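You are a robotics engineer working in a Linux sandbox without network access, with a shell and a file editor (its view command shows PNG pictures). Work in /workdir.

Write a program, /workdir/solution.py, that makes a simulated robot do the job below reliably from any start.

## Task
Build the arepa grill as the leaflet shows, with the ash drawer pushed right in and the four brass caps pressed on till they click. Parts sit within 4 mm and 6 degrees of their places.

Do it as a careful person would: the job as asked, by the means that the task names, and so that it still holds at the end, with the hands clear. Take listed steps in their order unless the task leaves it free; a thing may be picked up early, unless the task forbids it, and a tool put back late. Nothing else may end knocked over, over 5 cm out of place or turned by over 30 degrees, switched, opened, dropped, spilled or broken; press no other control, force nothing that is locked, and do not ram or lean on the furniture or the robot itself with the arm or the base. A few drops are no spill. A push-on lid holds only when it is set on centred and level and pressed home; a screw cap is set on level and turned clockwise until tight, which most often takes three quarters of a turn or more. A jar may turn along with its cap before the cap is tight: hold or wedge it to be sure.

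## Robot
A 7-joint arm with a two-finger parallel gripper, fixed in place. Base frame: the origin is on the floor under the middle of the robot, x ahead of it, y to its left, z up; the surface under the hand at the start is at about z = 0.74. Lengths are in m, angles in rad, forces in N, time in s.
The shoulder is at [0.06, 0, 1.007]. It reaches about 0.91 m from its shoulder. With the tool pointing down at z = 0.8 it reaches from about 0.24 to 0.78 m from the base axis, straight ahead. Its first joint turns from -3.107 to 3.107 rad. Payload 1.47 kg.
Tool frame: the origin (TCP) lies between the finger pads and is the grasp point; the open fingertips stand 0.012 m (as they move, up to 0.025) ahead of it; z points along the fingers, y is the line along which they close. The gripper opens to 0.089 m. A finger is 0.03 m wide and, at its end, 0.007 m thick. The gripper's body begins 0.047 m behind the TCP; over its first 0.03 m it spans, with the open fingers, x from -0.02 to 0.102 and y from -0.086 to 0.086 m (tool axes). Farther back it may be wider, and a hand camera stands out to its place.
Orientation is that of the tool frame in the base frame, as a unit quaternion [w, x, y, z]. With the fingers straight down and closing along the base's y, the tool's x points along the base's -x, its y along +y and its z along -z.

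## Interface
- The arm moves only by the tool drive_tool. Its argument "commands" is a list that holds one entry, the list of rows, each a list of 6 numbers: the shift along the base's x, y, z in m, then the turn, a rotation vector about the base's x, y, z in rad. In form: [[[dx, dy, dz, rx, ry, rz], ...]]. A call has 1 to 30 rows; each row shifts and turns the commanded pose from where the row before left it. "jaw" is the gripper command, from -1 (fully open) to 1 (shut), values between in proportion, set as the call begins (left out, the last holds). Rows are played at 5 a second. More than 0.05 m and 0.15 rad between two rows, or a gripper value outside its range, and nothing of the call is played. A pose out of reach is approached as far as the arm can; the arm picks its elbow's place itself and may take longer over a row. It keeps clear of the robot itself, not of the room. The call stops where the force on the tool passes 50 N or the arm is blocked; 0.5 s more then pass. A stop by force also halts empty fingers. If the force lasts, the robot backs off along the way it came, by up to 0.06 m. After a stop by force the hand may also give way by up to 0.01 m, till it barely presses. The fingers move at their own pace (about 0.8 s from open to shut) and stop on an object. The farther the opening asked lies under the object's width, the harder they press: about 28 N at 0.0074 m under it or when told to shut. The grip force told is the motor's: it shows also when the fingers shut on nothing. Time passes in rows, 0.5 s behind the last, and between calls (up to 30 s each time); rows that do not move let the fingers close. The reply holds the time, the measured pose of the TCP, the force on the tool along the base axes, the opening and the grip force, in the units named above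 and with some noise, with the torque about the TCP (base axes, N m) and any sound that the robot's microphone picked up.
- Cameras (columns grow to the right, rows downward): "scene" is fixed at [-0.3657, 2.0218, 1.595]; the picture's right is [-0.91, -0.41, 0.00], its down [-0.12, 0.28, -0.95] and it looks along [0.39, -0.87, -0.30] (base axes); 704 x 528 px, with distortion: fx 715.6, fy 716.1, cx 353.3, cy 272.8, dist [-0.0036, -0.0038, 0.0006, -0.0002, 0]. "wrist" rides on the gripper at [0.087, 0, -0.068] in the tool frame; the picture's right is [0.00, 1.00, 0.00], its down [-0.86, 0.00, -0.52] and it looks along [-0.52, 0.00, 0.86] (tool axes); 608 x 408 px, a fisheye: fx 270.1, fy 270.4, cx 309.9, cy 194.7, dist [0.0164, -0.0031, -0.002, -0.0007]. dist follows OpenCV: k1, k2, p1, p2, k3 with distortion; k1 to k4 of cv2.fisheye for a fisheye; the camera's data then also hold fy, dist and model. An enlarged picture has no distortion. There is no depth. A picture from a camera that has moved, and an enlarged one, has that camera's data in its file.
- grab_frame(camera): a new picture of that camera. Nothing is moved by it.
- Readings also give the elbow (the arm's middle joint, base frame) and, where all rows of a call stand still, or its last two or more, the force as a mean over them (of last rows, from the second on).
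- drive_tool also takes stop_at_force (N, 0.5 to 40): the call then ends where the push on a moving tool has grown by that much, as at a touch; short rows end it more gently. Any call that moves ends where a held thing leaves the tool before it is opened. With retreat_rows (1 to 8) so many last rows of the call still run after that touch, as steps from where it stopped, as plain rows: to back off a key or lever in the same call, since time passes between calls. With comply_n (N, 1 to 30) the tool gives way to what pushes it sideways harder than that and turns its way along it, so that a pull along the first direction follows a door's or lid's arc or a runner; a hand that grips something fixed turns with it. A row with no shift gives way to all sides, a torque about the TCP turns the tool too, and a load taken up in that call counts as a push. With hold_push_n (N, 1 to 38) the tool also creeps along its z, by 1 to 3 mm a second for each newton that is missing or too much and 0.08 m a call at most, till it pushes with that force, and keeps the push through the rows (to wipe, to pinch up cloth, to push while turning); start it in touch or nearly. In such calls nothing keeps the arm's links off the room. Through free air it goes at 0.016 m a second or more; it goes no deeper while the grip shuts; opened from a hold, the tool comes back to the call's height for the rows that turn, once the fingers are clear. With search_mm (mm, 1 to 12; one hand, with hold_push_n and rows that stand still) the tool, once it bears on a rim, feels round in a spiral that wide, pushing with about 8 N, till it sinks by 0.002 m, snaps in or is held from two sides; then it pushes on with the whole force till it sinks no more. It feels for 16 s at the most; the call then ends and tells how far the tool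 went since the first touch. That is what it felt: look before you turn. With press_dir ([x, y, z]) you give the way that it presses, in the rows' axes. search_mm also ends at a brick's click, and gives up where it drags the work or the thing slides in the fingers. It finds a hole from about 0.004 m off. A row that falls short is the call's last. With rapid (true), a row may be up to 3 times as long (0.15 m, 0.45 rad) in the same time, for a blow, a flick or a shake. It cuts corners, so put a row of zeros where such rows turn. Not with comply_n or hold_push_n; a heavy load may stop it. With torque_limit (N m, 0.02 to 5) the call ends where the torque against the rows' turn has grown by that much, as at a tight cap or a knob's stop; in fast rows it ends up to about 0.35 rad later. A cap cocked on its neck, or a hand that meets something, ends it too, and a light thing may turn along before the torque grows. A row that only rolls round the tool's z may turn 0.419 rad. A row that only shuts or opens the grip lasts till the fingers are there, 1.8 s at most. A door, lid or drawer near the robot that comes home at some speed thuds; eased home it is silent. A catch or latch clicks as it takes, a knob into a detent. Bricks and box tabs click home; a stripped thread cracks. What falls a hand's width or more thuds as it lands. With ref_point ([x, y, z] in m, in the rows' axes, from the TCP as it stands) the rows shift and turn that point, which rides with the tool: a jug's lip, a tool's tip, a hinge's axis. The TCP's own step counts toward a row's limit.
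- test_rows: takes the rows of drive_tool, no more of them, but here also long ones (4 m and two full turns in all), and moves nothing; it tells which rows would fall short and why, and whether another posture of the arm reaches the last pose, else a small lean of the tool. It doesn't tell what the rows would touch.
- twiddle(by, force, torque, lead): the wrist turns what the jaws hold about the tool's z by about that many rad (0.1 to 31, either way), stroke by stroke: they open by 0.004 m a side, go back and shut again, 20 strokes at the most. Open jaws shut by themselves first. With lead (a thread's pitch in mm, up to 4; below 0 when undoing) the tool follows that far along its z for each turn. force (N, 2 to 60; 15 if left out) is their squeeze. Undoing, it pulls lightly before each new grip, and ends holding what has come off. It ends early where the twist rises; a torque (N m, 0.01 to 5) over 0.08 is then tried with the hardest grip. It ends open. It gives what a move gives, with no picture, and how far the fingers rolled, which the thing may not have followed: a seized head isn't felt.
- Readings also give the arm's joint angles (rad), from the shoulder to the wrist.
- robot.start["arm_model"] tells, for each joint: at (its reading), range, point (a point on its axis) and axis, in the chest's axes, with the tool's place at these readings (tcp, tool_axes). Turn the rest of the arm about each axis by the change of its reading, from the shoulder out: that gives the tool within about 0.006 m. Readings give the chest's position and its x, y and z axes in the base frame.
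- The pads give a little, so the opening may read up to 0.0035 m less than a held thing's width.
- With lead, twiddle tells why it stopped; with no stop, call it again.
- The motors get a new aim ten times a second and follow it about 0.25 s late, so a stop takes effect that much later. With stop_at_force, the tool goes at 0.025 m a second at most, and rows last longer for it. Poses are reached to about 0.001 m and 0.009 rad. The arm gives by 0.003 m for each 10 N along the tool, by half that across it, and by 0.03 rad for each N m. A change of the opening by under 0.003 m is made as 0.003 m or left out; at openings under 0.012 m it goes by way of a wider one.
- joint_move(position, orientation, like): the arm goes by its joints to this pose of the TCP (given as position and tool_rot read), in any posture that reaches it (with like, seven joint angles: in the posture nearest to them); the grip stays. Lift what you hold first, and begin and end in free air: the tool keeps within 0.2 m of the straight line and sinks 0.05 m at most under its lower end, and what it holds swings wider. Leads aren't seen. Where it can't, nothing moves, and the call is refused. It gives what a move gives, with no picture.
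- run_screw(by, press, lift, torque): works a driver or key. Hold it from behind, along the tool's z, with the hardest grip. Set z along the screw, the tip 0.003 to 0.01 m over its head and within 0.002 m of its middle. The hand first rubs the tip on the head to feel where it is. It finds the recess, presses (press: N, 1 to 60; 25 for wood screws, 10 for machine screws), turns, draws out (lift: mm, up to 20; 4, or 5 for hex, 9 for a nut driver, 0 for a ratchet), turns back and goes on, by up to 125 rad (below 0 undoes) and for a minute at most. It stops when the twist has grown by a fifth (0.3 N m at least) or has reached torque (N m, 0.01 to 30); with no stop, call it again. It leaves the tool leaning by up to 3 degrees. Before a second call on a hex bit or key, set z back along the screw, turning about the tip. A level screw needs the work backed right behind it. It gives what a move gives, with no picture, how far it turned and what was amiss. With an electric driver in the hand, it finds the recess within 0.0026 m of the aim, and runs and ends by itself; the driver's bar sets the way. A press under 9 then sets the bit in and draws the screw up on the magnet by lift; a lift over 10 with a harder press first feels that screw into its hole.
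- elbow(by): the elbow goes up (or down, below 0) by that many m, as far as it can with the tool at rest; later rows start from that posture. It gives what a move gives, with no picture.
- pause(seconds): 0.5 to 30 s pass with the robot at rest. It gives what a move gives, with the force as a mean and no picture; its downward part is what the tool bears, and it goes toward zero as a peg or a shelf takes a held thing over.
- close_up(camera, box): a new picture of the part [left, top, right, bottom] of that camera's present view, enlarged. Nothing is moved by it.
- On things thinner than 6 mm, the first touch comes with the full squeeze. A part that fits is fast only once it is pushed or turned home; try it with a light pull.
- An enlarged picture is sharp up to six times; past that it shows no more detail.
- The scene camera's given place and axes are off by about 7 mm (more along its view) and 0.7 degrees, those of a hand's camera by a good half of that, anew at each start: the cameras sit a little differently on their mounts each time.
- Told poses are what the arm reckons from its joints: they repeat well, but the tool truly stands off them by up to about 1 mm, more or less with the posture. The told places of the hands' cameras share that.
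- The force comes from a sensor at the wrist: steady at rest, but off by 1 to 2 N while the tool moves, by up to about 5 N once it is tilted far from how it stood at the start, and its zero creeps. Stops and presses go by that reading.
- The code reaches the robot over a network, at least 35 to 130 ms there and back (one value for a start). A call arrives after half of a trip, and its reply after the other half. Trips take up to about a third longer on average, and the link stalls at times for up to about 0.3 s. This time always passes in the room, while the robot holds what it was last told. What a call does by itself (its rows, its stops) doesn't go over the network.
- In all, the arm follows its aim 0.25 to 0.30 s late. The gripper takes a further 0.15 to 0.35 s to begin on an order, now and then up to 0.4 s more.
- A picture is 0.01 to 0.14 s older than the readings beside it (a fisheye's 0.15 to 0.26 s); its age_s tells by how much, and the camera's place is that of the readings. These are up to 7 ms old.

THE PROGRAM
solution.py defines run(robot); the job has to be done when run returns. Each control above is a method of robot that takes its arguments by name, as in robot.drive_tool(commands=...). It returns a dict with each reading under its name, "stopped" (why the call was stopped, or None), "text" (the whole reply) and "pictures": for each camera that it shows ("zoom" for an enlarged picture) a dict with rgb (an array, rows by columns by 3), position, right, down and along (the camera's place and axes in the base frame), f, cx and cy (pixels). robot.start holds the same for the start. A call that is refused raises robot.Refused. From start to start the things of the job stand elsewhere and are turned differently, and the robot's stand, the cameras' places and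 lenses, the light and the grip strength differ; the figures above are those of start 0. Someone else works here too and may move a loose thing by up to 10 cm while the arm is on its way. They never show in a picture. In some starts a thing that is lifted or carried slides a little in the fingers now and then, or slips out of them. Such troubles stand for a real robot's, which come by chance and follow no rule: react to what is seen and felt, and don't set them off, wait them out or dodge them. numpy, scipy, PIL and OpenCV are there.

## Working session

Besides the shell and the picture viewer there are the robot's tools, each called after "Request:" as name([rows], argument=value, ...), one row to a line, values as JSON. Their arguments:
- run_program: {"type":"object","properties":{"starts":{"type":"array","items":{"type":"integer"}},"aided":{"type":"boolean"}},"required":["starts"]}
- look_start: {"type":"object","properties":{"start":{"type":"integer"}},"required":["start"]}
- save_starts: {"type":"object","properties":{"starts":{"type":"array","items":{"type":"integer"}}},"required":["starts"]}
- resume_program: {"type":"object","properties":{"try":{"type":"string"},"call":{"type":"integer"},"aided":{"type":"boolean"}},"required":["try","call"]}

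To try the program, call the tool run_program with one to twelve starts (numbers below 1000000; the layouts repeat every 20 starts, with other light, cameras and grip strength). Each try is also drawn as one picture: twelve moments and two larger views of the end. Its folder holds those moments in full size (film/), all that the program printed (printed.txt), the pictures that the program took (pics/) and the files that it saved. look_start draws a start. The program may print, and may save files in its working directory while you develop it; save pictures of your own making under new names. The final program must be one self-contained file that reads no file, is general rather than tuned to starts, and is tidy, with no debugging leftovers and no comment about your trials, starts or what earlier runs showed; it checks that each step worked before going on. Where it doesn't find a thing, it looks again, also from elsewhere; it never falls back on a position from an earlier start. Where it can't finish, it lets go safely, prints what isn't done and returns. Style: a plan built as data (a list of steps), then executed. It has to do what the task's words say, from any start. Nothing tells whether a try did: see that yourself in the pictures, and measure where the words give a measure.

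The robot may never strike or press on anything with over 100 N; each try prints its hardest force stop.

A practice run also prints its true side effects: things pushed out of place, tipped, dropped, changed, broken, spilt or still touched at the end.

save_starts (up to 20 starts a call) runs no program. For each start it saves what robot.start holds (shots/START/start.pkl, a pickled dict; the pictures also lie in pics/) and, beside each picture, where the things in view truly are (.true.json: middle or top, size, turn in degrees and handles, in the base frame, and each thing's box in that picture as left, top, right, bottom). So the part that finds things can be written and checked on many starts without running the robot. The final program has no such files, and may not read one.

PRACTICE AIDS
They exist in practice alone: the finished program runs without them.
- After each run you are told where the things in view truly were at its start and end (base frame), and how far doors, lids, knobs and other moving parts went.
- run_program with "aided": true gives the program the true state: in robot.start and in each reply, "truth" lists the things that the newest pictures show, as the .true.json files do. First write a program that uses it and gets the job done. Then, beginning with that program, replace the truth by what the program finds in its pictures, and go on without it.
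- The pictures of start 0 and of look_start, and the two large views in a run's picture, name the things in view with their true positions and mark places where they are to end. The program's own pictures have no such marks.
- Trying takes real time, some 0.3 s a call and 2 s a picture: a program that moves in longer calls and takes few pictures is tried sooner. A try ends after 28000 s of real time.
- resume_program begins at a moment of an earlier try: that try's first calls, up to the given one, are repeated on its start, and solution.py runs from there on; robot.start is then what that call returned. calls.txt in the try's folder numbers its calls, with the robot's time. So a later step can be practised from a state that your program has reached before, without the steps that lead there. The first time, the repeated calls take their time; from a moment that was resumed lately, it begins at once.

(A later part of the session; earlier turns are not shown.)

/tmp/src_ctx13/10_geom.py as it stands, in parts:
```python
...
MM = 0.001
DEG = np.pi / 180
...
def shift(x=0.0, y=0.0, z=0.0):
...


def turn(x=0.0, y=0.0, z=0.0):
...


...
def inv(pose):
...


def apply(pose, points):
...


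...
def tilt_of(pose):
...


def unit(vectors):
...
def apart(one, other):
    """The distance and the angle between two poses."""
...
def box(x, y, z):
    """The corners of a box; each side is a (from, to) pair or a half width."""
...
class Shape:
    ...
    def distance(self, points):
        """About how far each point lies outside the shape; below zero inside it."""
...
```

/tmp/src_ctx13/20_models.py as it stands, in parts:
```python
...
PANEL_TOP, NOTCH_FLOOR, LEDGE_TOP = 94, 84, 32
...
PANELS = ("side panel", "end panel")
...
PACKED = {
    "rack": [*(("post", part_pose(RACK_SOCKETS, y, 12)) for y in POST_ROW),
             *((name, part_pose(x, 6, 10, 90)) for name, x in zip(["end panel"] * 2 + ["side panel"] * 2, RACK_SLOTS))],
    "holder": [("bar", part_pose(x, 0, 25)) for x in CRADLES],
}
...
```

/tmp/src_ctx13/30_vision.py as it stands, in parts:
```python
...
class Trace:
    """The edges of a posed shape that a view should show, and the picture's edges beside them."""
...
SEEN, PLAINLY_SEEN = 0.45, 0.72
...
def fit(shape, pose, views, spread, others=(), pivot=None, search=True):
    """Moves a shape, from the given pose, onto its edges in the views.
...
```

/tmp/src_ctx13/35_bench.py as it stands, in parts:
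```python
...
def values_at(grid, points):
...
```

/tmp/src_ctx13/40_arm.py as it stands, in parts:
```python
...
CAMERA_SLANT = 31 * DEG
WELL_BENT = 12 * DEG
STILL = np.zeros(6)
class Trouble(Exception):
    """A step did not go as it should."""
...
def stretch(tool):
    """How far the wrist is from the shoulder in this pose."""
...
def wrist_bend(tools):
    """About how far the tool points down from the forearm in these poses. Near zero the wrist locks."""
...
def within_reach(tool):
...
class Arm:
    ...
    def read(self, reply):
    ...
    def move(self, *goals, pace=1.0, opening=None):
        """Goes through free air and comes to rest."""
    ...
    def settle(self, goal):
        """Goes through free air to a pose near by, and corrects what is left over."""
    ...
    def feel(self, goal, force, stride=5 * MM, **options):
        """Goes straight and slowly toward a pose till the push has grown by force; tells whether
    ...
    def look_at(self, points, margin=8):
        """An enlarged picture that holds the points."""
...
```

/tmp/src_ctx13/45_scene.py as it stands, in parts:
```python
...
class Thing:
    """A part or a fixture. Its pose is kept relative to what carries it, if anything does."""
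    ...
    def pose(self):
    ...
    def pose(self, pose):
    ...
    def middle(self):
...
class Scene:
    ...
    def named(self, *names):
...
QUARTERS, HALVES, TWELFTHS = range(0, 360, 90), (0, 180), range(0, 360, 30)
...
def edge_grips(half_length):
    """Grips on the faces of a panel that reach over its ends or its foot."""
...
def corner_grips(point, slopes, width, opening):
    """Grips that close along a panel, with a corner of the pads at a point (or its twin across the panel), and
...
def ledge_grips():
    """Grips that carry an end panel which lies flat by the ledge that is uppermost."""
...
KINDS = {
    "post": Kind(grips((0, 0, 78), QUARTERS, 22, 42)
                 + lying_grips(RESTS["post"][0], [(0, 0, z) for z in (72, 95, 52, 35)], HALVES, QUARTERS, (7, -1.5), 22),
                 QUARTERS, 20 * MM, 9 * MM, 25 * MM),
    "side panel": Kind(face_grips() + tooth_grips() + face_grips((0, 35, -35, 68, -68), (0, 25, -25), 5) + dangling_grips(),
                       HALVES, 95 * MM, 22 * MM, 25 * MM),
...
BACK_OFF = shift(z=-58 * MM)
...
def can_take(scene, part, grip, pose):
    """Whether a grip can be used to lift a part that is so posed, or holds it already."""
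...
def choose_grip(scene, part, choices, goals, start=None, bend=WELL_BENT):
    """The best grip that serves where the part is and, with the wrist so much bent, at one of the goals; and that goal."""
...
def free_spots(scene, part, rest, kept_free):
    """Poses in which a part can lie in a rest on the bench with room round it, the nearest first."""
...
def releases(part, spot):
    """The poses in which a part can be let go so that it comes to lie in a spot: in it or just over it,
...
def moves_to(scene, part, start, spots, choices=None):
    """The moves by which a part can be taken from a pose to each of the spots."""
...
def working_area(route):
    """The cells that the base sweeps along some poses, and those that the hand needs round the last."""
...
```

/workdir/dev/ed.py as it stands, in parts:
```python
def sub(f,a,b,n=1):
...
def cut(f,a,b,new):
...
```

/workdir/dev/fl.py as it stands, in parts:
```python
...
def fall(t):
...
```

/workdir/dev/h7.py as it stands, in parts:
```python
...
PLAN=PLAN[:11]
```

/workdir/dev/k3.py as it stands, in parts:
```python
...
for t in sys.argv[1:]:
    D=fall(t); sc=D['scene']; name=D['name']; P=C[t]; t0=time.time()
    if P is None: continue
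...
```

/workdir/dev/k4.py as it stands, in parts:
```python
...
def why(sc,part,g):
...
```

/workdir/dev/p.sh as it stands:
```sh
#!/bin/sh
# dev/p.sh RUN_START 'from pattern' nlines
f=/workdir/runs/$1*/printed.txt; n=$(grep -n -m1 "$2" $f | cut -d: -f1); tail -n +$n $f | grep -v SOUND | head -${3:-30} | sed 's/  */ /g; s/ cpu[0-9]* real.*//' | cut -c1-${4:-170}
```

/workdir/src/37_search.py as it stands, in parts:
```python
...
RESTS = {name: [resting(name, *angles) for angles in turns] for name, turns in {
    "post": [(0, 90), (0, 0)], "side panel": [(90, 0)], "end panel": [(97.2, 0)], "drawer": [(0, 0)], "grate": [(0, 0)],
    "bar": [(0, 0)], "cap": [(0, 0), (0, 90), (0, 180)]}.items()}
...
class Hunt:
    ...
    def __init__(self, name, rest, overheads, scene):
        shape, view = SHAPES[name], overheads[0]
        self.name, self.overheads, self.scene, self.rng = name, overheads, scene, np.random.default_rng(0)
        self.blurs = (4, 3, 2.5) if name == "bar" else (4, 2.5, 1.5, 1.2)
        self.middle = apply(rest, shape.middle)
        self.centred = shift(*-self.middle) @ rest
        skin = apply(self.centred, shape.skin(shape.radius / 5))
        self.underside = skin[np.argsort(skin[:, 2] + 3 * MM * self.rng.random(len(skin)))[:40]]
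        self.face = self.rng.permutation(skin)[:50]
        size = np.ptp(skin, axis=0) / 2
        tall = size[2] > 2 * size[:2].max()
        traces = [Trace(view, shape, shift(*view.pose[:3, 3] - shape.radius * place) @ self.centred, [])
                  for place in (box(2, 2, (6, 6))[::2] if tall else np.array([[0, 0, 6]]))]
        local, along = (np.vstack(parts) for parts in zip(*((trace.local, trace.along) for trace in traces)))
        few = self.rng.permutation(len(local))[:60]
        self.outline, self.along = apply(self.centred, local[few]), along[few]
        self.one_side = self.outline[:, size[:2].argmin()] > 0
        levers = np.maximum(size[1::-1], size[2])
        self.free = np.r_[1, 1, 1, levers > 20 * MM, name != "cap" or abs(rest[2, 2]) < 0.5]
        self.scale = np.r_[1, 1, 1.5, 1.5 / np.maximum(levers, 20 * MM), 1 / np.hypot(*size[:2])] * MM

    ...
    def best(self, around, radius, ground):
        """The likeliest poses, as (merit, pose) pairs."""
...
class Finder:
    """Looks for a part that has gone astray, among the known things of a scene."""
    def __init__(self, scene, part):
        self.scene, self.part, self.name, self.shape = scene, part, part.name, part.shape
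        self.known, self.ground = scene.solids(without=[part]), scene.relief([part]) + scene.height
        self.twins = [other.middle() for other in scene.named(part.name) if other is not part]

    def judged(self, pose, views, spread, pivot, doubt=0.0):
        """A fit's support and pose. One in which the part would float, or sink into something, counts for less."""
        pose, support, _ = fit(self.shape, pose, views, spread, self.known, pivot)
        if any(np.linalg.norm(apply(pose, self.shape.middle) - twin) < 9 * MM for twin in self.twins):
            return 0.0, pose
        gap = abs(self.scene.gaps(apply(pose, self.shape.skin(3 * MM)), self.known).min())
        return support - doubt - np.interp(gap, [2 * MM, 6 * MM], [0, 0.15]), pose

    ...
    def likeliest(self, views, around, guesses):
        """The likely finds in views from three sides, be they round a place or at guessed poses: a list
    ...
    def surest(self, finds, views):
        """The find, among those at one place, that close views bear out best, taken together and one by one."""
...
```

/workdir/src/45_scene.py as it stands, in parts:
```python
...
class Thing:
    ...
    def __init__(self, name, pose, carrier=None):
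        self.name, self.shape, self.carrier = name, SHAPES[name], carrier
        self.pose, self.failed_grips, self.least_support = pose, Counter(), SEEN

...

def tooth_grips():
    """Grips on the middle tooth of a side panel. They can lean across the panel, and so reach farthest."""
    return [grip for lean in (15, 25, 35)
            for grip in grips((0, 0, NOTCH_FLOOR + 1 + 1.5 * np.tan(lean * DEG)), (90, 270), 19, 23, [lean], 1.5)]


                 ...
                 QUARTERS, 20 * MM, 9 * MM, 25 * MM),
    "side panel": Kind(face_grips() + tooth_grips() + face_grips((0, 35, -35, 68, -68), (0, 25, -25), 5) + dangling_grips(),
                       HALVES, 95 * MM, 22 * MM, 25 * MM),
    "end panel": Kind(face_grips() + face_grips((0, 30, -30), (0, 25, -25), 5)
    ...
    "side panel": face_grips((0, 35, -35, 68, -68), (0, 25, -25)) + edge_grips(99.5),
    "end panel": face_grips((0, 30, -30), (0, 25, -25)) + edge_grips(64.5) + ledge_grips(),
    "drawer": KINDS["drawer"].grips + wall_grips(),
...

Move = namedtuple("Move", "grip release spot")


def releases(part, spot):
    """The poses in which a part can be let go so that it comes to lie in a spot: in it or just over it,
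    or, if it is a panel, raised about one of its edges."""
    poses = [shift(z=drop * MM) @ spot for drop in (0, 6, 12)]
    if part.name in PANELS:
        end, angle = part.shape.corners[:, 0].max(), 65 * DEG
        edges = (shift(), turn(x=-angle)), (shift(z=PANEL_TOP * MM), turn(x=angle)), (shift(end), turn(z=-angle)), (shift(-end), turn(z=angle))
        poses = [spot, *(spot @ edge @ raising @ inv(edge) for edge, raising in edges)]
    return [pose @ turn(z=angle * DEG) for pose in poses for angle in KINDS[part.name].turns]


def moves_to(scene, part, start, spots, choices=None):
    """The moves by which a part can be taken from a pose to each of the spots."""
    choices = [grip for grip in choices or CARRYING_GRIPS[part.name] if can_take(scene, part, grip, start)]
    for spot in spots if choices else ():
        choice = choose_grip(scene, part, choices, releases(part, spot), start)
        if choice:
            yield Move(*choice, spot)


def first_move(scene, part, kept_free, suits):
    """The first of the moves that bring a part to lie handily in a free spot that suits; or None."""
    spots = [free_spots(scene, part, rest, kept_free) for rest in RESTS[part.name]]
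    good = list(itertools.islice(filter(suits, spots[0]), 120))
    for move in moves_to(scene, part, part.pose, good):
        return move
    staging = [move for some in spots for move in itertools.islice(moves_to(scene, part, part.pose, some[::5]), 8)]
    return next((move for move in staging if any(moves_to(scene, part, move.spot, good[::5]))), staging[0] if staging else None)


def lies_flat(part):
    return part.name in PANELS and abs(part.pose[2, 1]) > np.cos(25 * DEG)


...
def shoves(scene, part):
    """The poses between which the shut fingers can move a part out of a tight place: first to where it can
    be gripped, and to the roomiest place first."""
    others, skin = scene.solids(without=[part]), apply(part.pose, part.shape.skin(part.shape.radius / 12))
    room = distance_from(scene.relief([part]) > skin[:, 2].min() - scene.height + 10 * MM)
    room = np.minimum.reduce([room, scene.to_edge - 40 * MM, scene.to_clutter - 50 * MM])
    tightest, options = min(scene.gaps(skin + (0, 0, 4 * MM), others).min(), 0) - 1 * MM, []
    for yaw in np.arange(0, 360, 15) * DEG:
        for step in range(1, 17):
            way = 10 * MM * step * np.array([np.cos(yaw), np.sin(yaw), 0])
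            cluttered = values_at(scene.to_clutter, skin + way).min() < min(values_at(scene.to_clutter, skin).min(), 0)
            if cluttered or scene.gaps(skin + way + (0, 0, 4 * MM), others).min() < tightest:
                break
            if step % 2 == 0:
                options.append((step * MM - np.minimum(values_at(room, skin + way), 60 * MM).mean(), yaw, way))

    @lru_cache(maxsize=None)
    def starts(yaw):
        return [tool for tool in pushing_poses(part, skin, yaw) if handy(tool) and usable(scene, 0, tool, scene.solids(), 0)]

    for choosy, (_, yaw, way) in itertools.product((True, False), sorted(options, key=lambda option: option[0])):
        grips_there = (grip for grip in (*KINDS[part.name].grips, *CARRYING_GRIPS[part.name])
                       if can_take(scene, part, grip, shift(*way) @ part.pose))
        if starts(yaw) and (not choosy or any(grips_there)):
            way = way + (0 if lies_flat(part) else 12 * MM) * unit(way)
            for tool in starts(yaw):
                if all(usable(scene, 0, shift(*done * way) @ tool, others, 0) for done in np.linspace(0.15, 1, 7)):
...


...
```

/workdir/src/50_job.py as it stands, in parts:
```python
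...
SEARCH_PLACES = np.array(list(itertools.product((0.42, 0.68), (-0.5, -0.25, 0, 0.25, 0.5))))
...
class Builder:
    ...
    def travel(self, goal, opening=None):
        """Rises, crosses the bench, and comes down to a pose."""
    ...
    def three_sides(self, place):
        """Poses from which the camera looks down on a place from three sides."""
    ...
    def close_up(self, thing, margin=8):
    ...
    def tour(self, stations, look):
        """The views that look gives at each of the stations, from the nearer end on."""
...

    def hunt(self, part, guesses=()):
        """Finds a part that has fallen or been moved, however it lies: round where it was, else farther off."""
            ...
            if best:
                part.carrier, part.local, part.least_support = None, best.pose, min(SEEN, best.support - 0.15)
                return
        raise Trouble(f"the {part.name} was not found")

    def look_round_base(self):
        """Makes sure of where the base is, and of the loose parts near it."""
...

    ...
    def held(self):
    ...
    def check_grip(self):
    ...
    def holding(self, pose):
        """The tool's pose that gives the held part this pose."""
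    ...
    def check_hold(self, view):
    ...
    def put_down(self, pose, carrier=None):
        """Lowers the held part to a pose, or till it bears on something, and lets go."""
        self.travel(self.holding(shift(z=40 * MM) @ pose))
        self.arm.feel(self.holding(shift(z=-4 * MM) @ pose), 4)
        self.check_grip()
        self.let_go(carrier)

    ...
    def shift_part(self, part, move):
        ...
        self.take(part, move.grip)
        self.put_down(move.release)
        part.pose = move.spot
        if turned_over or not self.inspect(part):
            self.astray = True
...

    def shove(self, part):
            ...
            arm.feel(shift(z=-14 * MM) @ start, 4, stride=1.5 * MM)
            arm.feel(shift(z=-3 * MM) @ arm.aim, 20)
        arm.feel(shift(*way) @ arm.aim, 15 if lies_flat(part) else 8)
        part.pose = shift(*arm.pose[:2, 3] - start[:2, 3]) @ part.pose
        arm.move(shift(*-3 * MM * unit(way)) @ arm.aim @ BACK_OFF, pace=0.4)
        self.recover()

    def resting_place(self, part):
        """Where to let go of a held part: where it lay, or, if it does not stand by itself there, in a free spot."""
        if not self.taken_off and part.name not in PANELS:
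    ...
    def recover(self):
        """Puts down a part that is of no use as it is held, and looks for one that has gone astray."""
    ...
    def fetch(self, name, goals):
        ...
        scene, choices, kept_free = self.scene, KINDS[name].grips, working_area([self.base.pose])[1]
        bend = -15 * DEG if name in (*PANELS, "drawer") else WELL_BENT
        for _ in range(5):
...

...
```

```bash
cd /workdir && cat > dev/k7.py <<'E'
exec(open('/workdir/dev/k4.py').read().split('for t in sys.argv')[0])
for t in sys.argv[1:]:
    D=fall(t); sc=D['scene']; name=D['name']; part=Thing(name,D['found']); sc.things.append(part); base=sc.named('base')[0]
    seat=[s.arguments[1] for s in PLAN if s.arguments and s.arguments[0]==name]
    seat=[s for s in seat if not any(apart(base.pose@s,o.pose)[0]<.005 for o in sc.named(name) if o is not part)][0]
    goals=[base.pose@seat@turn(z=a*DEG) for a in KINDS[name].turns]; kf=working_area([base.pose])[1]
    spots=free_spots(sc,part,RESTS[name][0],kf); G=[g for g in KINDS[name].grips if g.width>.05]
    print(t,'spots',len(spots),'takeable',sum(any(can_take(sc,part,g,s) for g in G) for s in spots[::4]),'good',sum(bool(choose_grip(sc,part,G,goals,s,-15*DEG)) for s in spots[::4]))
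    sc.things.remove(part); part.pose=goals[0]
    for g in G:
        r=why(sc,part,g); tl=part.pose@g.pose
        print('   ',r and r[1],'| rise reach',within_reach(shift(z=.115)@tl),'%.3f'%stretch(shift(z=.115)@tl),'bend %.0f'%(wrist_bend(tl)/DEG))
E
python dev/k7.py 155.0385 142.0301
```

```text
155.0385 spots 400 takeable 26 good 0
    w80 at [ 0. 13. 20.] lean 45 reach0.64/-46 rack-2.8 end panel-5.0 | rise reach False 0.652 bend 107
    w80 at [-0. 13. 20.] lean 45 reach0.64/134 | rise reach False 0.652 bend 107
    w80 at [ -0. -13.  20.] lean 45 side panel-5.8 | rise reach True 0.438 bend 17
    w80 at [  0. -13.  20.] lean 45 side panel-5.8 | rise reach True 0.438 bend 17
    w80 at [ 0. 15. 21.] lean 37 reach0.62/-48 | rise reach True 0.635 bend 92
    w80 at [-0. 15. 21.] lean 37 reach0.62/132 | rise reach True 0.635 bend 92
    w80 at [ -0. -15.  21.] lean 37 side panel-5.8 | rise reach True 0.449 bend 22
    w80 at [  0. -15.  21.] lean 37 side panel-5.8 | rise reach True 0.449 bend 22
    w80 at [ 0. 11. 18.] lean 55 reach0.67/-45 rack-8.9 end panel-5.7 | rise reach False 0.671 bend 122
    w80 at [-0. 11. 18.] lean 55 reach0.67/135 end panel-2.0 | rise reach False 0.671 bend 122
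    w80 at [ -0. -11.  18.] lean 55 bend11 base-6.9 post-2.3 side panel-5.8 | rise reach True 0.428 bend 11
    w80 at [  0. -11.  18.] lean 55 bend11 post-2.3 side panel-5.8 | rise reach True 0.428 bend 11
142.0301 spots 400 takeable 32 good 0
    w80 at [ 0. 13. 20.] lean 45 end panel-2.9 side panel-5.8 | rise reach True 0.420 bend 13
    w80 at [-0. 13. 20.] lean 45 side panel-5.8 | rise reach True 0.420 bend 13
    w80 at [ -0. -13.  20.] lean 45 reach0.64/44 | rise reach False 0.648 bend 105
    w80 at [  0. -13.  20.] lean 45 reach0.64/-136 | rise reach False 0.648 bend 105
    w80 at [ 0. 15. 21.] lean 37 side panel-5.8 | rise reach True 0.432 bend 18
    w80 at [-0. 15. 21.] lean 37 side panel-5.8 | rise reach True 0.432 bend 18
    w80 at [ -0. -15.  21.] lean 37 reach0.61/46 | rise reach True 0.630 bend 92
    w80 at [  0. -15.  21.] lean 37 reach0.61/-134 | rise reach True 0.630 bend 92
    w80 at [ 0. 11. 18.] lean 55 bend6 base-6.9 post-1.5 end panel-5.5 side panel-5.8 | rise reach True 0.409 bend 6
    w80 at [-0. 11. 18.] lean 55 bend6 post-1.5 end panel-0.9 side panel-5.8 | rise reach True 0.409 bend 6
    w80 at [ -0. -11.  18.] lean 55 reach0.66/43 grate-1.4 | rise reach False 0.668 bend 122
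    w80 at [  0. -11.  18.] lean 55 reach0.66/-137 | rise reach False 0.668 bend 122
```

```bash
cd /workdir && grep -n "def rack" -A16 src/20_models.py; grep -n "^PACKED" -B2 -A8 src/20_models.py; for s in 146 149 153 158 143; do grep -A7 "take end panel.*w 80" runs/023_start$s/printed.txt | grep "take\|(held)\|let go" | sed 's/  */ /g' | cut -c1-170; done; awk '{ok=0; for(i=1;i<=NF;i++){ if($i ~ /^old[0-9]/){v=substr($i,4)+0; if(v<=6) ok=1} if($i ~ /^e[0-9]+$/){v=substr($i,2)+0; if(v<=4) ok=1}} if(!ok) print}' /tmp/g5b.txt | cut -c1-130; wc -l /tmp/g5b.txt
```

```text
63:def rack_fittings():
64-    sockets = [apply(flat(RACK_SOCKETS, y, 0, k * 90 * DEG), box(14, (8.3, 14), (10, 32.5))) for y in POST_ROW for k in range(4)]
65-    slots = [block + (x, 5.5, 0) for x, middle in zip(RACK_SLOTS, (45.5, 45.5, 70.5, 70.5))
66-             for block in mirrored([box((2, 8.5), (middle - 11, middle + 11), (10, 27))], "xy")]
67-    return sockets + slots
68-
69-
70-def cap_solids():
71-    dome = [(19.33 * np.sin(a), 19.33 * np.cos(a) - 1.33) for a in np.linspace(46.4, 6, 4) * DEG]
72-    return [lathe((14, 0), *dome, sides=20), lathe((4.2, -0.1), (4.2, 1), sides=8)]
73-
74-
75-SHAPES = {
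76-    "base": Shape(base_solids()),
77-    "post": Shape(post_solids()),
78-    "side panel": Shape(side_solids()),
79-    "end panel": Shape([sheet_solid(64.5, PANEL_TOP), box(40, 9.3, (LEDGE_TOP - 3, LEDGE_TOP))]),
95-
96-# Where the parts stand in the rack and lie in the bar holder when the kit is unpacked.
97:PACKED = {
98-    "rack": [*(("post", part_pose(RACK_SOCKETS, y, 12)) for y in POST_ROW),
99-             *((name, part_pose(x, 6, 10, 90)) for name, x in zip(["end panel"] * 2 + ["side panel"] * 2, RACK_SLOTS))],
100-    "holder": [("bar", part_pose(x, 0, 25)) for x in CRADLES],
101-}
102-
103-# The turns, in degrees, after which a thing has about the same outline.
104-LOOKALIKES = {"base": [0, 180], "rack": [0, 180], "holder": [0, 90]}
105-
 take end panel [416.1 528.5 753.3] cost 7.0 lean 52 w 80 stretch 0.485 roll 75
 s87 c816 end panel (held) sup 0.72>0.71>0.74>0.75/81 d[1.5 -0.4 2.0][0.1 0.4 0.2] vs truth [-1.6 1.5 -0.5] yaw -0.2 tilt 4 slid [0.6 -0.1 1.7]
 let go at [-105.4 -1.0 33.1] F[0.4 2.3 -3.0] w79.9
 take end panel [379.7 584.6 752.9] cost 7.5 lean 60 w 80 stretch 0.557 roll -87
 s93 c891 end panel (held) sup 0.87/83 d[1.3 0.5 4.0][-0.1 0.6 -0.2] vs truth [2.2 -3.3 0.1] yaw 0.7 tilt 6 slid [0.4 0.2 5.0]
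 let go at [105.0 -0.1 32.6] F[0.2 2.5 -2.0] w79.9
 take end panel [549.6 531.9 753.8] cost 7.5 lean 60 w 80 stretch 0.607 roll -85
 s80 c420 end panel (held) sup 0.68>0.68>0.68>0.69/75 d[0.6 -0.0 -0.0][-0.1 0.3 0.1] vs truth [-0.5 0.4 -0.0] yaw -0.8 tilt 0 slid [0.0 0.3 0.1]
 take end panel [598.7 220.3 763.3] cost 7.1 lean 20 w 80 stretch 0.610 roll 19
 s73 c329 end panel (held) sup 0.96/156 d[-0.1 -0.1 1.1][-0.2 -0.4 -0.4] vs truth [0.1 1.8 -0.1] yaw 0.4 tilt 1 slid [0.4 0.3 2.1]
 let go at [-104.5 0.4 33.8] F[0.2 -0.1 -2.8] w80.0
 take end panel [492.8 472.9 753.6] cost 7.5 lean 60 w 80 stretch 0.537 roll 89
 s71 c367 end panel (held) sup 0.68>0.69>0.69>0.69/77 d[0.6 0.1 2.3][-0.2 0.5 -0.2] vs truth [0.3 0.5 0.6] yaw 0.5 tilt 1 slid [2.0 -0.4 2.4]
 let go at [-104.7 0.2 34.1] F[-1.1 -1.8 -2.1] w80.0
73.0550 bar 0.31+0.32 t15 [ 677. -160.  133.] n4 > 0.00 t15 (0.07+0.50) old194 e195 true tilt 34 7s
12 /tmp/g5b.txt
```

```bash
cd /workdir && python - <<'E'
exec(open('/workdir/dev/ed.py').read())
sub('F','''        self.one_side = self.outline[:, size[:2].argmin()] > 0
''','''        across = self.outline[:, size[:2].argmin()]
        self.one_side = across > (across.min() + across.max()) / 2
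''')
sub('J','''                part.carrier, part.local, part.least_support = None, best.pose, min(SEEN, best.support - 0.15)
''','''                sunk = max(self.scene.height - apply(best.pose, part.shape.corners)[:, 2].min(), 0)
                part.carrier, part.local, part.least_support = None, shift(z=sunk) @ best.pose, min(SEEN, best.support - 0.15)
''')
sub('S','''self.pose, self.failed_grips, self.least_support = pose, Counter(), SEEN''','''self.pose, self.failed_grips, self.failed_shoves, self.least_support = pose, Counter(), [], SEEN''')
sub('S','''    for yaw in np.arange(0, 360, 15) * DEG:
        for step in range(1, 17):
            way = 10 * MM * step * np.array([np.cos(yaw), np.sin(yaw), 0])
''','''    for yaw in np.arange(0, 360, 15) * DEG:
        ahead = turn(z=yaw)[:3, 0]
        if any(ahead @ unit(failed) > np.cos(25 * DEG) for failed in part.failed_shoves):
            continue
        for step in range(1, 17):
            way = 10 * MM * step * ahead
''')
sub('J','''            arm.feel(shift(z=-3 * MM) @ arm.aim, 20)''','''            arm.feel(shift(z=-4.5 * MM) @ arm.aim, 20)''')
sub('J','''        arm.move(shift(*-3 * MM * unit(way)) @ arm.aim @ BACK_OFF, pace=0.4)
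        self.recover()
''','''        arm.move(shift(*-3 * MM * unit(way)) @ arm.aim @ BACK_OFF, pace=0.4)
        self.recover()
        moved = np.linalg.norm(part.middle() - apply(self.taken_from, part.shape.middle))
        part.failed_shoves = [] if moved > 8 * MM else [*part.failed_shoves, way]
''')
sub('S','''    or, if it is a panel, raised about one of its edges."""
    poses = [shift(z=drop * MM) @ spot for drop in (0, 6, 12)]
    if part.name in PANELS:
''','''    or, if it is a panel that is to lie flat, raised about one of its edges."""
    poses = [shift(z=drop * MM) @ spot for drop in ([0] if part.name in PANELS else [0, 6, 12])]
    if part.name in PANELS and not upright(spot):
''')
sub('S','''        poses = [spot, *(spot @ edge @ raising @ inv(edge) for edge, raising in edges)]
''','''        poses += [spot @ edge @ raising @ inv(edge) for edge, raising in edges]
''')
sub('S','''Move = namedtuple("Move", "grip release spot")
''','''def empty_slots(scene, part):
    """The poses in which a panel can be stood in the rack."""
    slots = [scene.named("rack")[0].pose @ place for name, place in PACKED["rack"] if name == part.name and name in PANELS]
    return [slot for slot in slots if all(apart(slot, other.pose)[0] > 30 * MM for other in scene.named(*PANELS) if other is not part)]


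def upright(pose):
    return tilt_of(pose) < 10 * DEG


Move = namedtuple("Move", "grip release spot")
''')
sub('S','''    good = list(itertools.islice(filter(suits, spots[0]), 120))
''','''    good = [*itertools.islice(filter(suits, spots[0]), 120), *filter(suits, empty_slots(scene, part))]
''')
sub('S','''    return next((move for move in staging if any(moves_to(scene, part, move.spot, good[::5]))), staging[0] if staging else None)
''','''    elsewhere = next((move for move in staging if apart(move.spot, part.pose)[0] > 20 * MM), None)
    return next((move for move in staging if any(moves_to(scene, part, move.spot, good[::-5]))), elsewhere)
''')
sub('S','''def tooth_grips():''','''def ledge_end_grips():
    """Grips on both ends of an end panel's ledge. They do to take it up from lying flat and to stand it upright."""
    return corner_grips((0, 2.7, LEDGE_TOP - 1.5), (45, 37, 55), 80, 88.8)


def tooth_grips():''')
sub('S','''(0, 25, -25), 5)
                      + corner_grips((0, 2.7, LEDGE_TOP - 1.5), (45, 37, 55), 80, 88.8), HALVES, 95 * MM, 22 * MM, 25 * MM),''','''(0, 25, -25), 5) + ledge_end_grips(),
                      HALVES, 95 * MM, 22 * MM, 25 * MM),''')
sub('S','''+ edge_grips(64.5) + ledge_grips(),''','''+ edge_grips(64.5) + ledge_grips() + ledge_end_grips(),''')
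sub('J','''        """Lowers the held part to a pose, or till it bears on something, and lets go."""
        self.travel(self.holding(shift(z=40 * MM) @ pose))
        self.arm.feel(self.holding(shift(z=-4 * MM) @ pose), 4)
        self.check_grip()
''','''        """Lowers the held part into its packing, or else to a pose or till it bears on something, and lets go."""
        self.travel(self.holding(shift(z=40 * MM) @ pose))
        if carrier:
            self.check_hold(self.close_up(self.held))
            self.arm.settle(self.holding(shift(z=25 * MM) @ pose))
        self.arm.feel(self.holding(shift(z=-4 * MM) @ pose), 4)
        self.check_grip()
        if carrier and self.held.pose[2, 3] > pose[2, 3] + 8 * MM:
            raise Trouble(f"the {self.held.name} did not go into the {carrier.name}")
''')
sub('J','''        self.put_down(move.release)
        part.pose = move.spot
''','''        self.put_down(move.release, self.scene.named("rack")[0] if part.name in PANELS and upright(move.spot) else None)
        part.pose = move.spot
''')
E
sed -i 's/P=C\[t\]; t0/P=C.get(t,D.get("found")); t0/' dev/k3.py; OMP_NUM_THREADS=1 python dev/k3.py 155.0385 142.0301 155.0358 142.0246 143.0386 140.0194
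```

```text
155.0385 end panel MOVE cost 6.7 w3 at [ 0.  8. 30.] lean 21 roll 7 bend 44 to [810.  70. 747.] release tilt 97 17s
155.0385 end panel MOVE cost 6.7 w3 at [ 0.  8. 30.] lean 21 roll 7 bend 49 to [790.  50. 747.] release tilt 97 32s
155.0385 end panel MOVE cost 6.7 w3 at [ 0.  8. 30.] lean 21 roll 7 bend 44 to [810.  70. 747.] release tilt 97 46s
155.0385 end panel MOVE cost 6.7 w3 at [ 0.  8. 30.] lean 21 roll 7 bend 49 to [790.  50. 747.] release tilt 97 62s
142.0301 end panel MOVE cost 6.0 w3 at [ 0.  3. 30.] lean 11 roll 10 bend 37 to [370. -90. 748.] release tilt 97 22s
142.0301 end panel MOVE cost 6.0 w3 at [ 0.  3. 30.] lean 7 roll 7 bend 34 to [350. -70. 748.] release tilt 97 42s
142.0301 end panel MOVE cost 6.0 w3 at [ 0.  3. 30.] lean 7 roll 7 bend 33 to [370. -90. 748.] release tilt 97 65s
142.0301 end panel MOVE cost 6.0 w3 at [ 0.  3. 30.] lean 7 roll 7 bend 34 to [350. -70. 748.] release tilt 97 86s
155.0358 end panel MOVE cost 7.2 w3 at [ 0. 11. 30.] lean 17 roll 17 bend 29 to [790.  50. 747.] release tilt 97 11s
155.0358 end panel MOVE cost 6.7 w3 at [ 0.  8. 30.] lean 21 roll 7 bend 44 to [810.  50. 747.] release tilt 97 26s
155.0358 end panel MOVE cost 6.7 w3 at [ 0.  8. 30.] lean 21 roll 7 bend 50 to [790.  50. 747.] release tilt 97 39s
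155.0358 end panel MOVE cost 6.7 w3 at [ 0.  8. 30.] lean 21 roll 7 bend 44 to [810.  50. 747.] release tilt 97 54s
142.0246 end panel MOVE cost 6.7 w3 at [ 0.  8. 30.] lean 20 roll -2 bend 49 to [350. -70. 748.] release tilt 97 23s
142.0246 end panel MOVE cost 6.0 w3 at [ 0.  3. 30.] lean 7 roll 7 bend 33 to [370. -90. 748.] release tilt 97 45s
142.0246 end panel MOVE cost 6.0 w3 at [ 0.  3. 30.] lean 7 roll 7 bend 34 to [350. -70. 748.] release tilt 97 68s
142.0246 end panel MOVE cost 6.0 w3 at [ 0.  3. 30.] lean 7 roll 7 bend 33 to [370. -90. 748.] release tilt 97 88s
143.0386 end panel SHOVE [-8. 31.  0.] 15s
143.0386 end panel STUCK 36s
143.0386 end panel STUCK 59s
143.0386 end panel STUCK 80s
140.0194 side panel SHOVE [39. 10.  0.] 11s
140.0194 side panel tilt 75 DIRECT cost 8.5 w19 at [ 30.  -1. 101.] lean 15 roll 1 bend 79 > lean 20 bend 72 11s
```

```bash
cd /workdir && cat > dev/k7.py <<'E'
exec(open('/workdir/dev/k4.py').read().split('for t in sys.argv')[0])
for t in sys.argv[1:]:
    D=fall(t); sc=D['scene']; name=D['name']; part=Thing(name,D['found']); sc.things.append(part); base=sc.named('base')[0]; kf=working_area([base.pose])[1]
    spots=free_spots(sc,part,RESTS[name][0],kf); G=ledge_end_grips(); S=empty_slots(sc,part)
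    print(t,'slots',len(S),'good',sum(bool(choose_grip(sc,part,G,[r for s_ in S for r in releases(part,s_)],s)) for s in spots[::4]),sum(bool(choose_grip(sc,part,G,[r for s_ in S for r in releases(part,s_)],s,-.25)) for s in spots[::4]))
    sc.things.remove(part); part.pose=S[0]
    for g in G[::2]:
        r=why(sc,part,g); tl=part.pose@g.pose
        print('   ',r and r[1],'| rise reach',within_reach(shift(z=.115)@tl),'%.3f'%stretch(shift(z=.115)@tl),'bend %.0f'%(wrist_bend(tl)/DEG))
E
python dev/k7.py 155.0385 142.0301
```

```text
155.0385 slots 1 good 0 9
    w80 at [ 0. 13. 20.] lean 45 bend-10 rack-1.0 | rise reach True 0.458 bend -10
    w80 at [ -0. -13.  20.] lean 45 reach0.79/26 rack-9.8 end panel-6.4 | rise reach False 0.801 bend 119
    w80 at [ 0. 15. 21.] lean 37 bend2 | rise reach True 0.476 bend 2
    w80 at [ -0. -15.  21.] lean 37 reach0.77/27 end panel-6.5 | rise reach False 0.775 bend 112
    w80 at [ 0. 11. 18.] lean 55 bend-25 bench-22.9 rack-9.8 | rise reach True 0.441 bend -25
    w80 at [ -0. -11.  18.] lean 55 reach0.83/26 bench-22.9 rack-9.8 end panel-6.5 | rise reach False 0.830 bend 127
142.0301 slots 2 good 21 21
    w80 at [ 0. 13. 20.] lean 45 bend-35 rack-1.0 | rise reach True 0.247 bend -35
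    w80 at [ -0. -13.  20.] lean 45 reach0.60/20 rack-9.8 | rise reach True 0.610 bend 100
    w80 at [ 0. 15. 21.] lean 37 bend-21 | rise reach True 0.268 bend -21
    w80 at [ -0. -15.  21.] lean 37  | rise reach True 0.584 bend 88
    w80 at [ 0. 11. 18.] lean 55 bend-54 bench-22.9 rack-9.8 | rise reach True 0.229 bend -54
    w80 at [ -0. -11.  18.] lean 55 reach0.64/20 bench-22.9 rack-9.8 | rise reach False 0.640 bend 118
```

```bash
cd /workdir && python - <<'E'
exec(open('/workdir/dev/ed.py').read())
sub('S','''def upright(pose):
    return tilt_of(pose) < 10 * DEG
''','''def racked(part, spot):
    return part.name in PANELS and tilt_of(spot) < 10 * DEG
''')
sub('S','if part.name in PANELS and not upright(spot):','if part.name in PANELS and not racked(part, spot):')
sub('J','if part.name in PANELS and upright(move.spot) else None','if racked(part, move.spot) else None')
sub('S','''releases(part, spot), start)
''','''releases(part, spot), start, STRAINED if racked(part, spot) else WELL_BENT)
''')
sub('A','WELL_BENT = 12 * DEG','WELL_BENT, STRAINED = 12 * DEG, -15 * DEG')
sub('J','bend = -15 * DEG if name in','bend = STRAINED if name in')
cut('S','    staging = [move for some in spots','\n\ndef lies_flat','''    staging, elsewhere = (moves_to(scene, part, part.pose, some[::5]) for some in spots), None
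    for move in itertools.chain(*(itertools.islice(moves, 80 // len(spots) ** 2) for moves in staging)):
        if any(moves_to(scene, part, move.spot, good[::-5])):
            return move
        elsewhere = elsewhere or apart(move.spot, part.pose)[0] > 20 * MM and move
    return elsewhere
''')
E
OMP_NUM_THREADS=1 python dev/k3.py 155.0385 142.0301; awk '{ok=0; for(i=1;i<=NF;i++){ if($i ~ /^old[0-9]/){v=substr($i,4)+0; if(v<=6) ok=1} if($i ~ /^e[0-9]+$/){v=substr($i,2)+0; if(v<=4) ok=1}} if(!ok) print}' /tmp/g5b.txt | cut -c1-130; wc -l /tmp/g5b.txt
```

```text
155.0385 end panel MOVE cost 7.6 w3 at [ 0. 14. 30.] lean 48 roll 7 bend 31 to [ 530. -550.  747.] release tilt 97 20s
155.0385 end panel MOVE cost 7.5 w80 at [ 0. 15. 21.] lean 60 roll 0 bend 14 to [631. 365. 797.] release tilt 0 29s
155.0385 end panel tilt 0 DIRECT cost 0.0 w3 at [ 0.  0. 62.] lean 0 roll 0 bend 66 > lean 0 bend 55 29s
142.0301 end panel MOVE cost 6.0 w3 at [ 0.  3. 30.] lean 11 roll 10 bend 37 to [370. -90. 748.] release tilt 97 51s
142.0301 end panel MOVE cost 6.0 w3 at [ 0.  3. 30.] lean 7 roll 7 bend 34 to [350. -70. 748.] release tilt 97 97s
142.0301 end panel MOVE cost 6.0 w3 at [ 0.  3. 30.] lean 7 roll 7 bend 33 to [370. -90. 748.] release tilt 97 141s
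142.0301 end panel MOVE cost 6.0 w3 at [ 0.  3. 30.] lean 7 roll 7 bend 34 to [350. -70. 748.] release tilt 97 179s
73.0550 bar 0.31+0.32 t15 [ 677. -160.  133.] n4 > 0.00 t15 (0.07+0.50) old194 e195 true tilt 34 7s
78.0558 bar 0.37+0.47 t0 [ 592. -414.   18.] n12 > 0.48 t0 () old12 e6 true tilt 11 13s
82.0503 bar 0.29+0.75 t0 [512. -36.  47.] n10 > 0.57 t3 (0.13+0.53) old97 11s
106.0264 end panel 0.25+0.67 t90 [ 486. -153.   63.] n10 > 0.74 t91 () old162 13s
106.0283 end panel 0.27+0.72 t90 [ 485. -153.   62.] n10 > 0.64 t90 () old109 17s
92.0300 bar 0.31+0.35 t0 [ 375. -455.   18.] n12 > 0.00 t0 (0.06+0.52) old471 10s
92.0345 bar 0.34+0.30 t0 [586. -13. 125.] n10 > 0.44 t0 (0.02+0.49) old65 18s
96.0186 post 0.25+0.66 t36 [413. 322.  79.] n5 > -0.00 t36 () 17s
120.0219 side panel 0.45+0.69 t89 [580.  43.  19.] n10 > 0.66 t90 () e167 true tilt 31 20s
133.0287 side panel 0.19+0.36 t167 [452. -87.  51.] n10 > 0.46 t167 () old442 e209 true tilt 0 17s
68 /tmp/g5b.txt
```

```bash
cd /workdir && python - <<'E'
exec(open('/workdir/dev/ed.py').read())
sub('S','''    good = [*itertools.islice(filter(suits, spots[0]), 120), *filter(suits, empty_slots(scene, part))]
    for move in moves_to(scene, part, part.pose, good):''','''    good, slots = list(itertools.islice(filter(suits, spots[0]), 120)), list(filter(suits, empty_slots(scene, part)))
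    for move in moves_to(scene, part, part.pose, good + slots):''')
sub('S','good[::-5])','good[::5] + slots)')
sub('F','''self.twins = [other.middle() for other in scene.named(part.name) if other is not part]''','''self.twins = [other.pose for other in scene.named(part.name) if other is not part]''')
sub('F','''        if any(np.linalg.norm(apply(pose, self.shape.middle) - twin) < 9 * MM for twin in self.twins):
            return 0.0, pose
''','''        for middle in (apply(inv(twin) @ pose, [self.shape.middle]) for twin in self.twins):
            if np.linalg.norm(middle - self.shape.middle) < 9 * MM or self.shape.distance(middle)[0] < 1 * MM:
                return 0.0, pose
''')
E
OMP_NUM_THREADS=1 python dev/k3.py 142.0301 & OMP_NUM_THREADS=1 python dev/g5.py 92.0345 82.0503 133.0287 120.0219 92.0321; wait; dev/p.sh 018_start82 'HUNT bar c503' 8; dev/p.sh 020_start133 'HUNT side panel c287' 6
```

```text
92.0345 bar 0.31+0.27 t0 [601.  -5. 136.] n10 > 0.41 t0 (0.02+0.49) old69 16s
82.0503 bar 0.29+0.75 t0 [512. -36.  47.] n10 > 0.57 t3 (0.13+0.53) old97 10s
142.0301 end panel MOVE cost 6.0 w3 at [ 0.  3. 30.] lean 11 roll 10 bend 37 to [350. -70. 748.] release tilt 32 19s
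133.0287 side panel 0.19+0.36 t167 [452. -87.  51.] n10 > 0.46 t167 () old442 e209 true tilt 0 15s
142.0301 end panel MOVE cost 7.5 w80 at [ 0. 15. 21.] lean 60 roll 0 bend 38 to [482. 215. 797.] release tilt 0 32s
142.0301 end panel tilt 0 DIRECT cost 0.0 w3 at [ 0.  0. 62.] lean 0 roll 0 bend 43 > lean 0 bend 54 32s
120.0219 side panel 0.45+0.69 t89 [580.  43.  19.] n10 > 0.66 t90 () e167 true tilt 31 17s
92.0321 bar 0.00+0.52 t0 [567. -53. 117.] n6 > 0.47 t0 (0.30+0.21) old0 9s
 HUNT bar c503 t1008 from [552 -76 863]
 views 3: 0.61 [655 -43 20] t0 | 0.53* [552 -76 123] t0 | 0.37 [602 -3 19] t0
 views 6: 0.54* [553 -78 124] t0 | 0.43* [553 -73 119] t1
== bar 3 of 6 c515 t1028
 take bar [553.3 -77.7 863.3] cost 0.0 lean 0 w 10 stretch 0.440 roll -61
 s117 c518 bar sup 0.66>0.65/164 d[-0.8 0.7 -0.3][0.0 -0.0 0.9]
 s118 c526 bar (held) sup 0.70>0.71>0.76/81 d[1.8 -0.0 -0.0][0.0 -0.2 -0.4]
 s119 c526 base sup 0.69>0.69/1149 d[0.4 0.9 0.0][0.0 0.0 0.1]
 HUNT side panel c287 t535 from [531 -5 890]
 unfold c302
 views 3: 0.25 [586 -145 179] t35 | 0.24* [532 -6 149] t1 | 0.24* [530 -4 81] t0
 views 6: 0.23* [530 -3 81] t0 | 0.23* [532 -5 150] t1 | 0.21 [791 264 58] t7
 views 9: 0.27* [532 -6 150] t1 | 0.24* [789 265 58] t1 | 0.24 [550 -39 13] t90
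 views 12: 0.31 [540 -397 2] t93 | 0.30 [532 -414 32] t90 | 0.30 [545 -383 31] t90
```

View /workdir/pics/m.png

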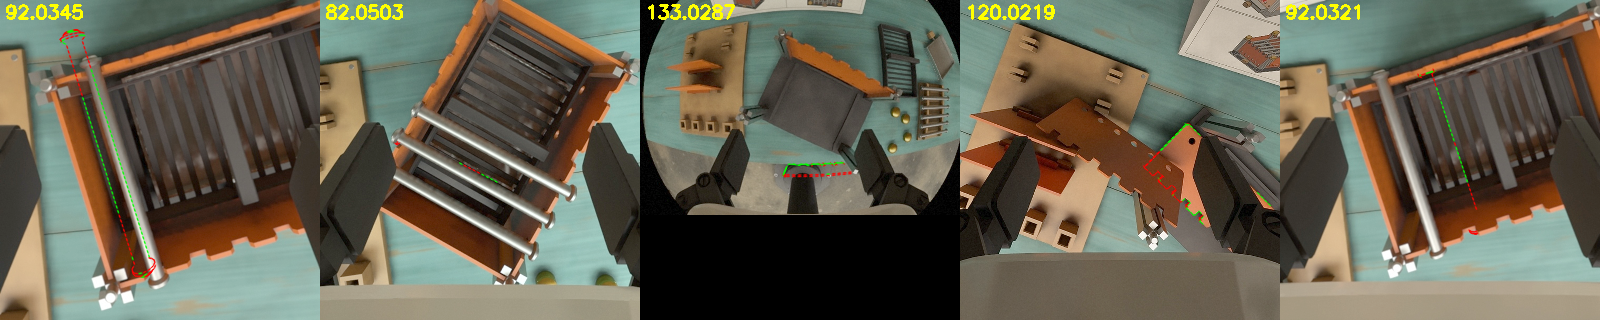

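```bash
cd /workdir && python - <<'E'
exec(open('/workdir/dev/ed.py').read())
sub('F','''        """A fit's support and pose. One in which the part would float, or sink into something, counts for less."""
        pose, support, _ = fit(self.shape, pose, views, spread, self.known, pivot)
''','''        """A fit's support and pose. One in which the part would float, sink into something, or be mostly
        hidden, counts for less."""
        pose, support, samples = fit(self.shape, pose, views, spread, self.known, pivot)
        support *= min(samples / (1 + 0.4 * sum(len(Trace(view, self.shape, pose, []).local) for view in views)), 1)
''')
cut('J','    def hunt(self','    def look_round_base','''    def finds_round(self, finder, place, guesses):
        """What may be a lost part round a place, each seen closely, the likeliest first."""
        for finds in finder.likeliest(self.tour(self.three_sides(place), self.arm.look), place, guesses):
            middle = apply(finds[0].pose, finder.shape.middle)
            around = middle + (finder.shape.radius + 20 * MM) * box(1, 1, 0)
            yield finder.surest(finds, self.tour(self.three_sides(middle), lambda: self.arm.look_at(around)))

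    def hunt(self, part, guesses=()):
        """Finds a part that has fallen or been moved, however it lies: round where it was, else farther off.
        A doubtful find ends the search only as long as no grip on the part has failed."""
        finder, last = Finder(self.scene, part), part.middle()[:2]
        farther = [place for place in SEARCH_PLACES if values_at(self.scene.to_edge, place) > -50 * MM]
        best, least, plain = None, 0.52, False
        for place in last, *sorted(farther, key=lambda place: np.linalg.norm(place - last)):
            for find in self.finds_round(finder, place, [part.pose, *guesses]):
                score = find.support + find.merit - (0 if place is last else 0.15)
                if find.support > 0.35 and score > least:
                    best, least, plain = find, score, find.support + find.merit > 0.8
                if plain:
                    break
            if plain or best and place is last and not part.failed_grips.total():
                break
        if not best:
            raise Trouble(f"the {part.name} was not found")
        sunk = max(self.scene.height - apply(best.pose, part.shape.corners)[:, 2].min(), 0)
        part.carrier, part.local, part.least_support = None, shift(z=sunk) @ best.pose, min(SEEN, best.support - 0.15)

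''')
E
OMP_NUM_THREADS=1 python dev/g5.py 82.0503 65.0484 78.0461 80.0339 85.0357 71.0726 65.0732 73.0550 89.0160 78.0662 66.0400 69.0524 143.0386 140.0194
```

```text
82.0503 bar 0.13+0.53 t0 [552. -76. 123.] n4 > 0.55 t0 () old0 6s
65.0484 drawer 0.17+0.72 t0 [551. -80.  21.] n9 > 0.80 t0 (0.20+0.67) old0 e1 true tilt 0 14s
78.0461 drawer 0.18+0.64 t0 [580. -20.  21.] n10 > 0.75 t1 (0.17+0.61) old0 e2 true tilt 0 15s
80.0339 drawer 0.43+0.64 t0 [ 689. -415.    9.] n11 > 0.63 t0 (0.37+0.58) old0 13s
85.0357 drawer 0.44+0.62 t0 [ 629. -532.    9.] n6 > 0.60 t0 (0.39+0.56) old0 11s
71.0726 cap 0.58+0.80 t0 [ 393. -174.    9.] n28 > 0.91 t0 () old0 19s
65.0732 cap 0.74+0.70 t0 [ 530. -311.    9.] n27 > 0.91 t0 () old0 20s
73.0550 bar 0.31+0.32 t15 [ 677. -160.  133.] n4 > 0.00 t15 (0.07+0.50) old194 e195 true tilt 34 6s
89.0160 post 0.39+0.61 t84 [532. 469.  15.] n22 > 0.68 t83 () old0 20s
78.0662 cap 0.63+0.75 t0 [ 531. -294.    9.] n26 > 0.47 t0 () old0 20s
66.0400 post 0.15+0.51 t90 [ 658. -126.   14.] n8 > 0.43 t90 (0.15+0.51) old13 e180 true tilt 0 16s
69.0524 bar 0.27+0.56 t2 [586.  74.  33.] n2 > 0.58 t1 (0.28+0.28) old44 e93 true tilt 11 6s
143.0386 end panel 0.55+0.76 t83 [535.   0.  48.] n10 > 0.67 t82 () old0 e2 true tilt 83 11s
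140.0194 side panel 0.30+0.46 t74 [637. 279.  32.] n10 > 0.68 t75 () old1 e1 true tilt 76 13s
```

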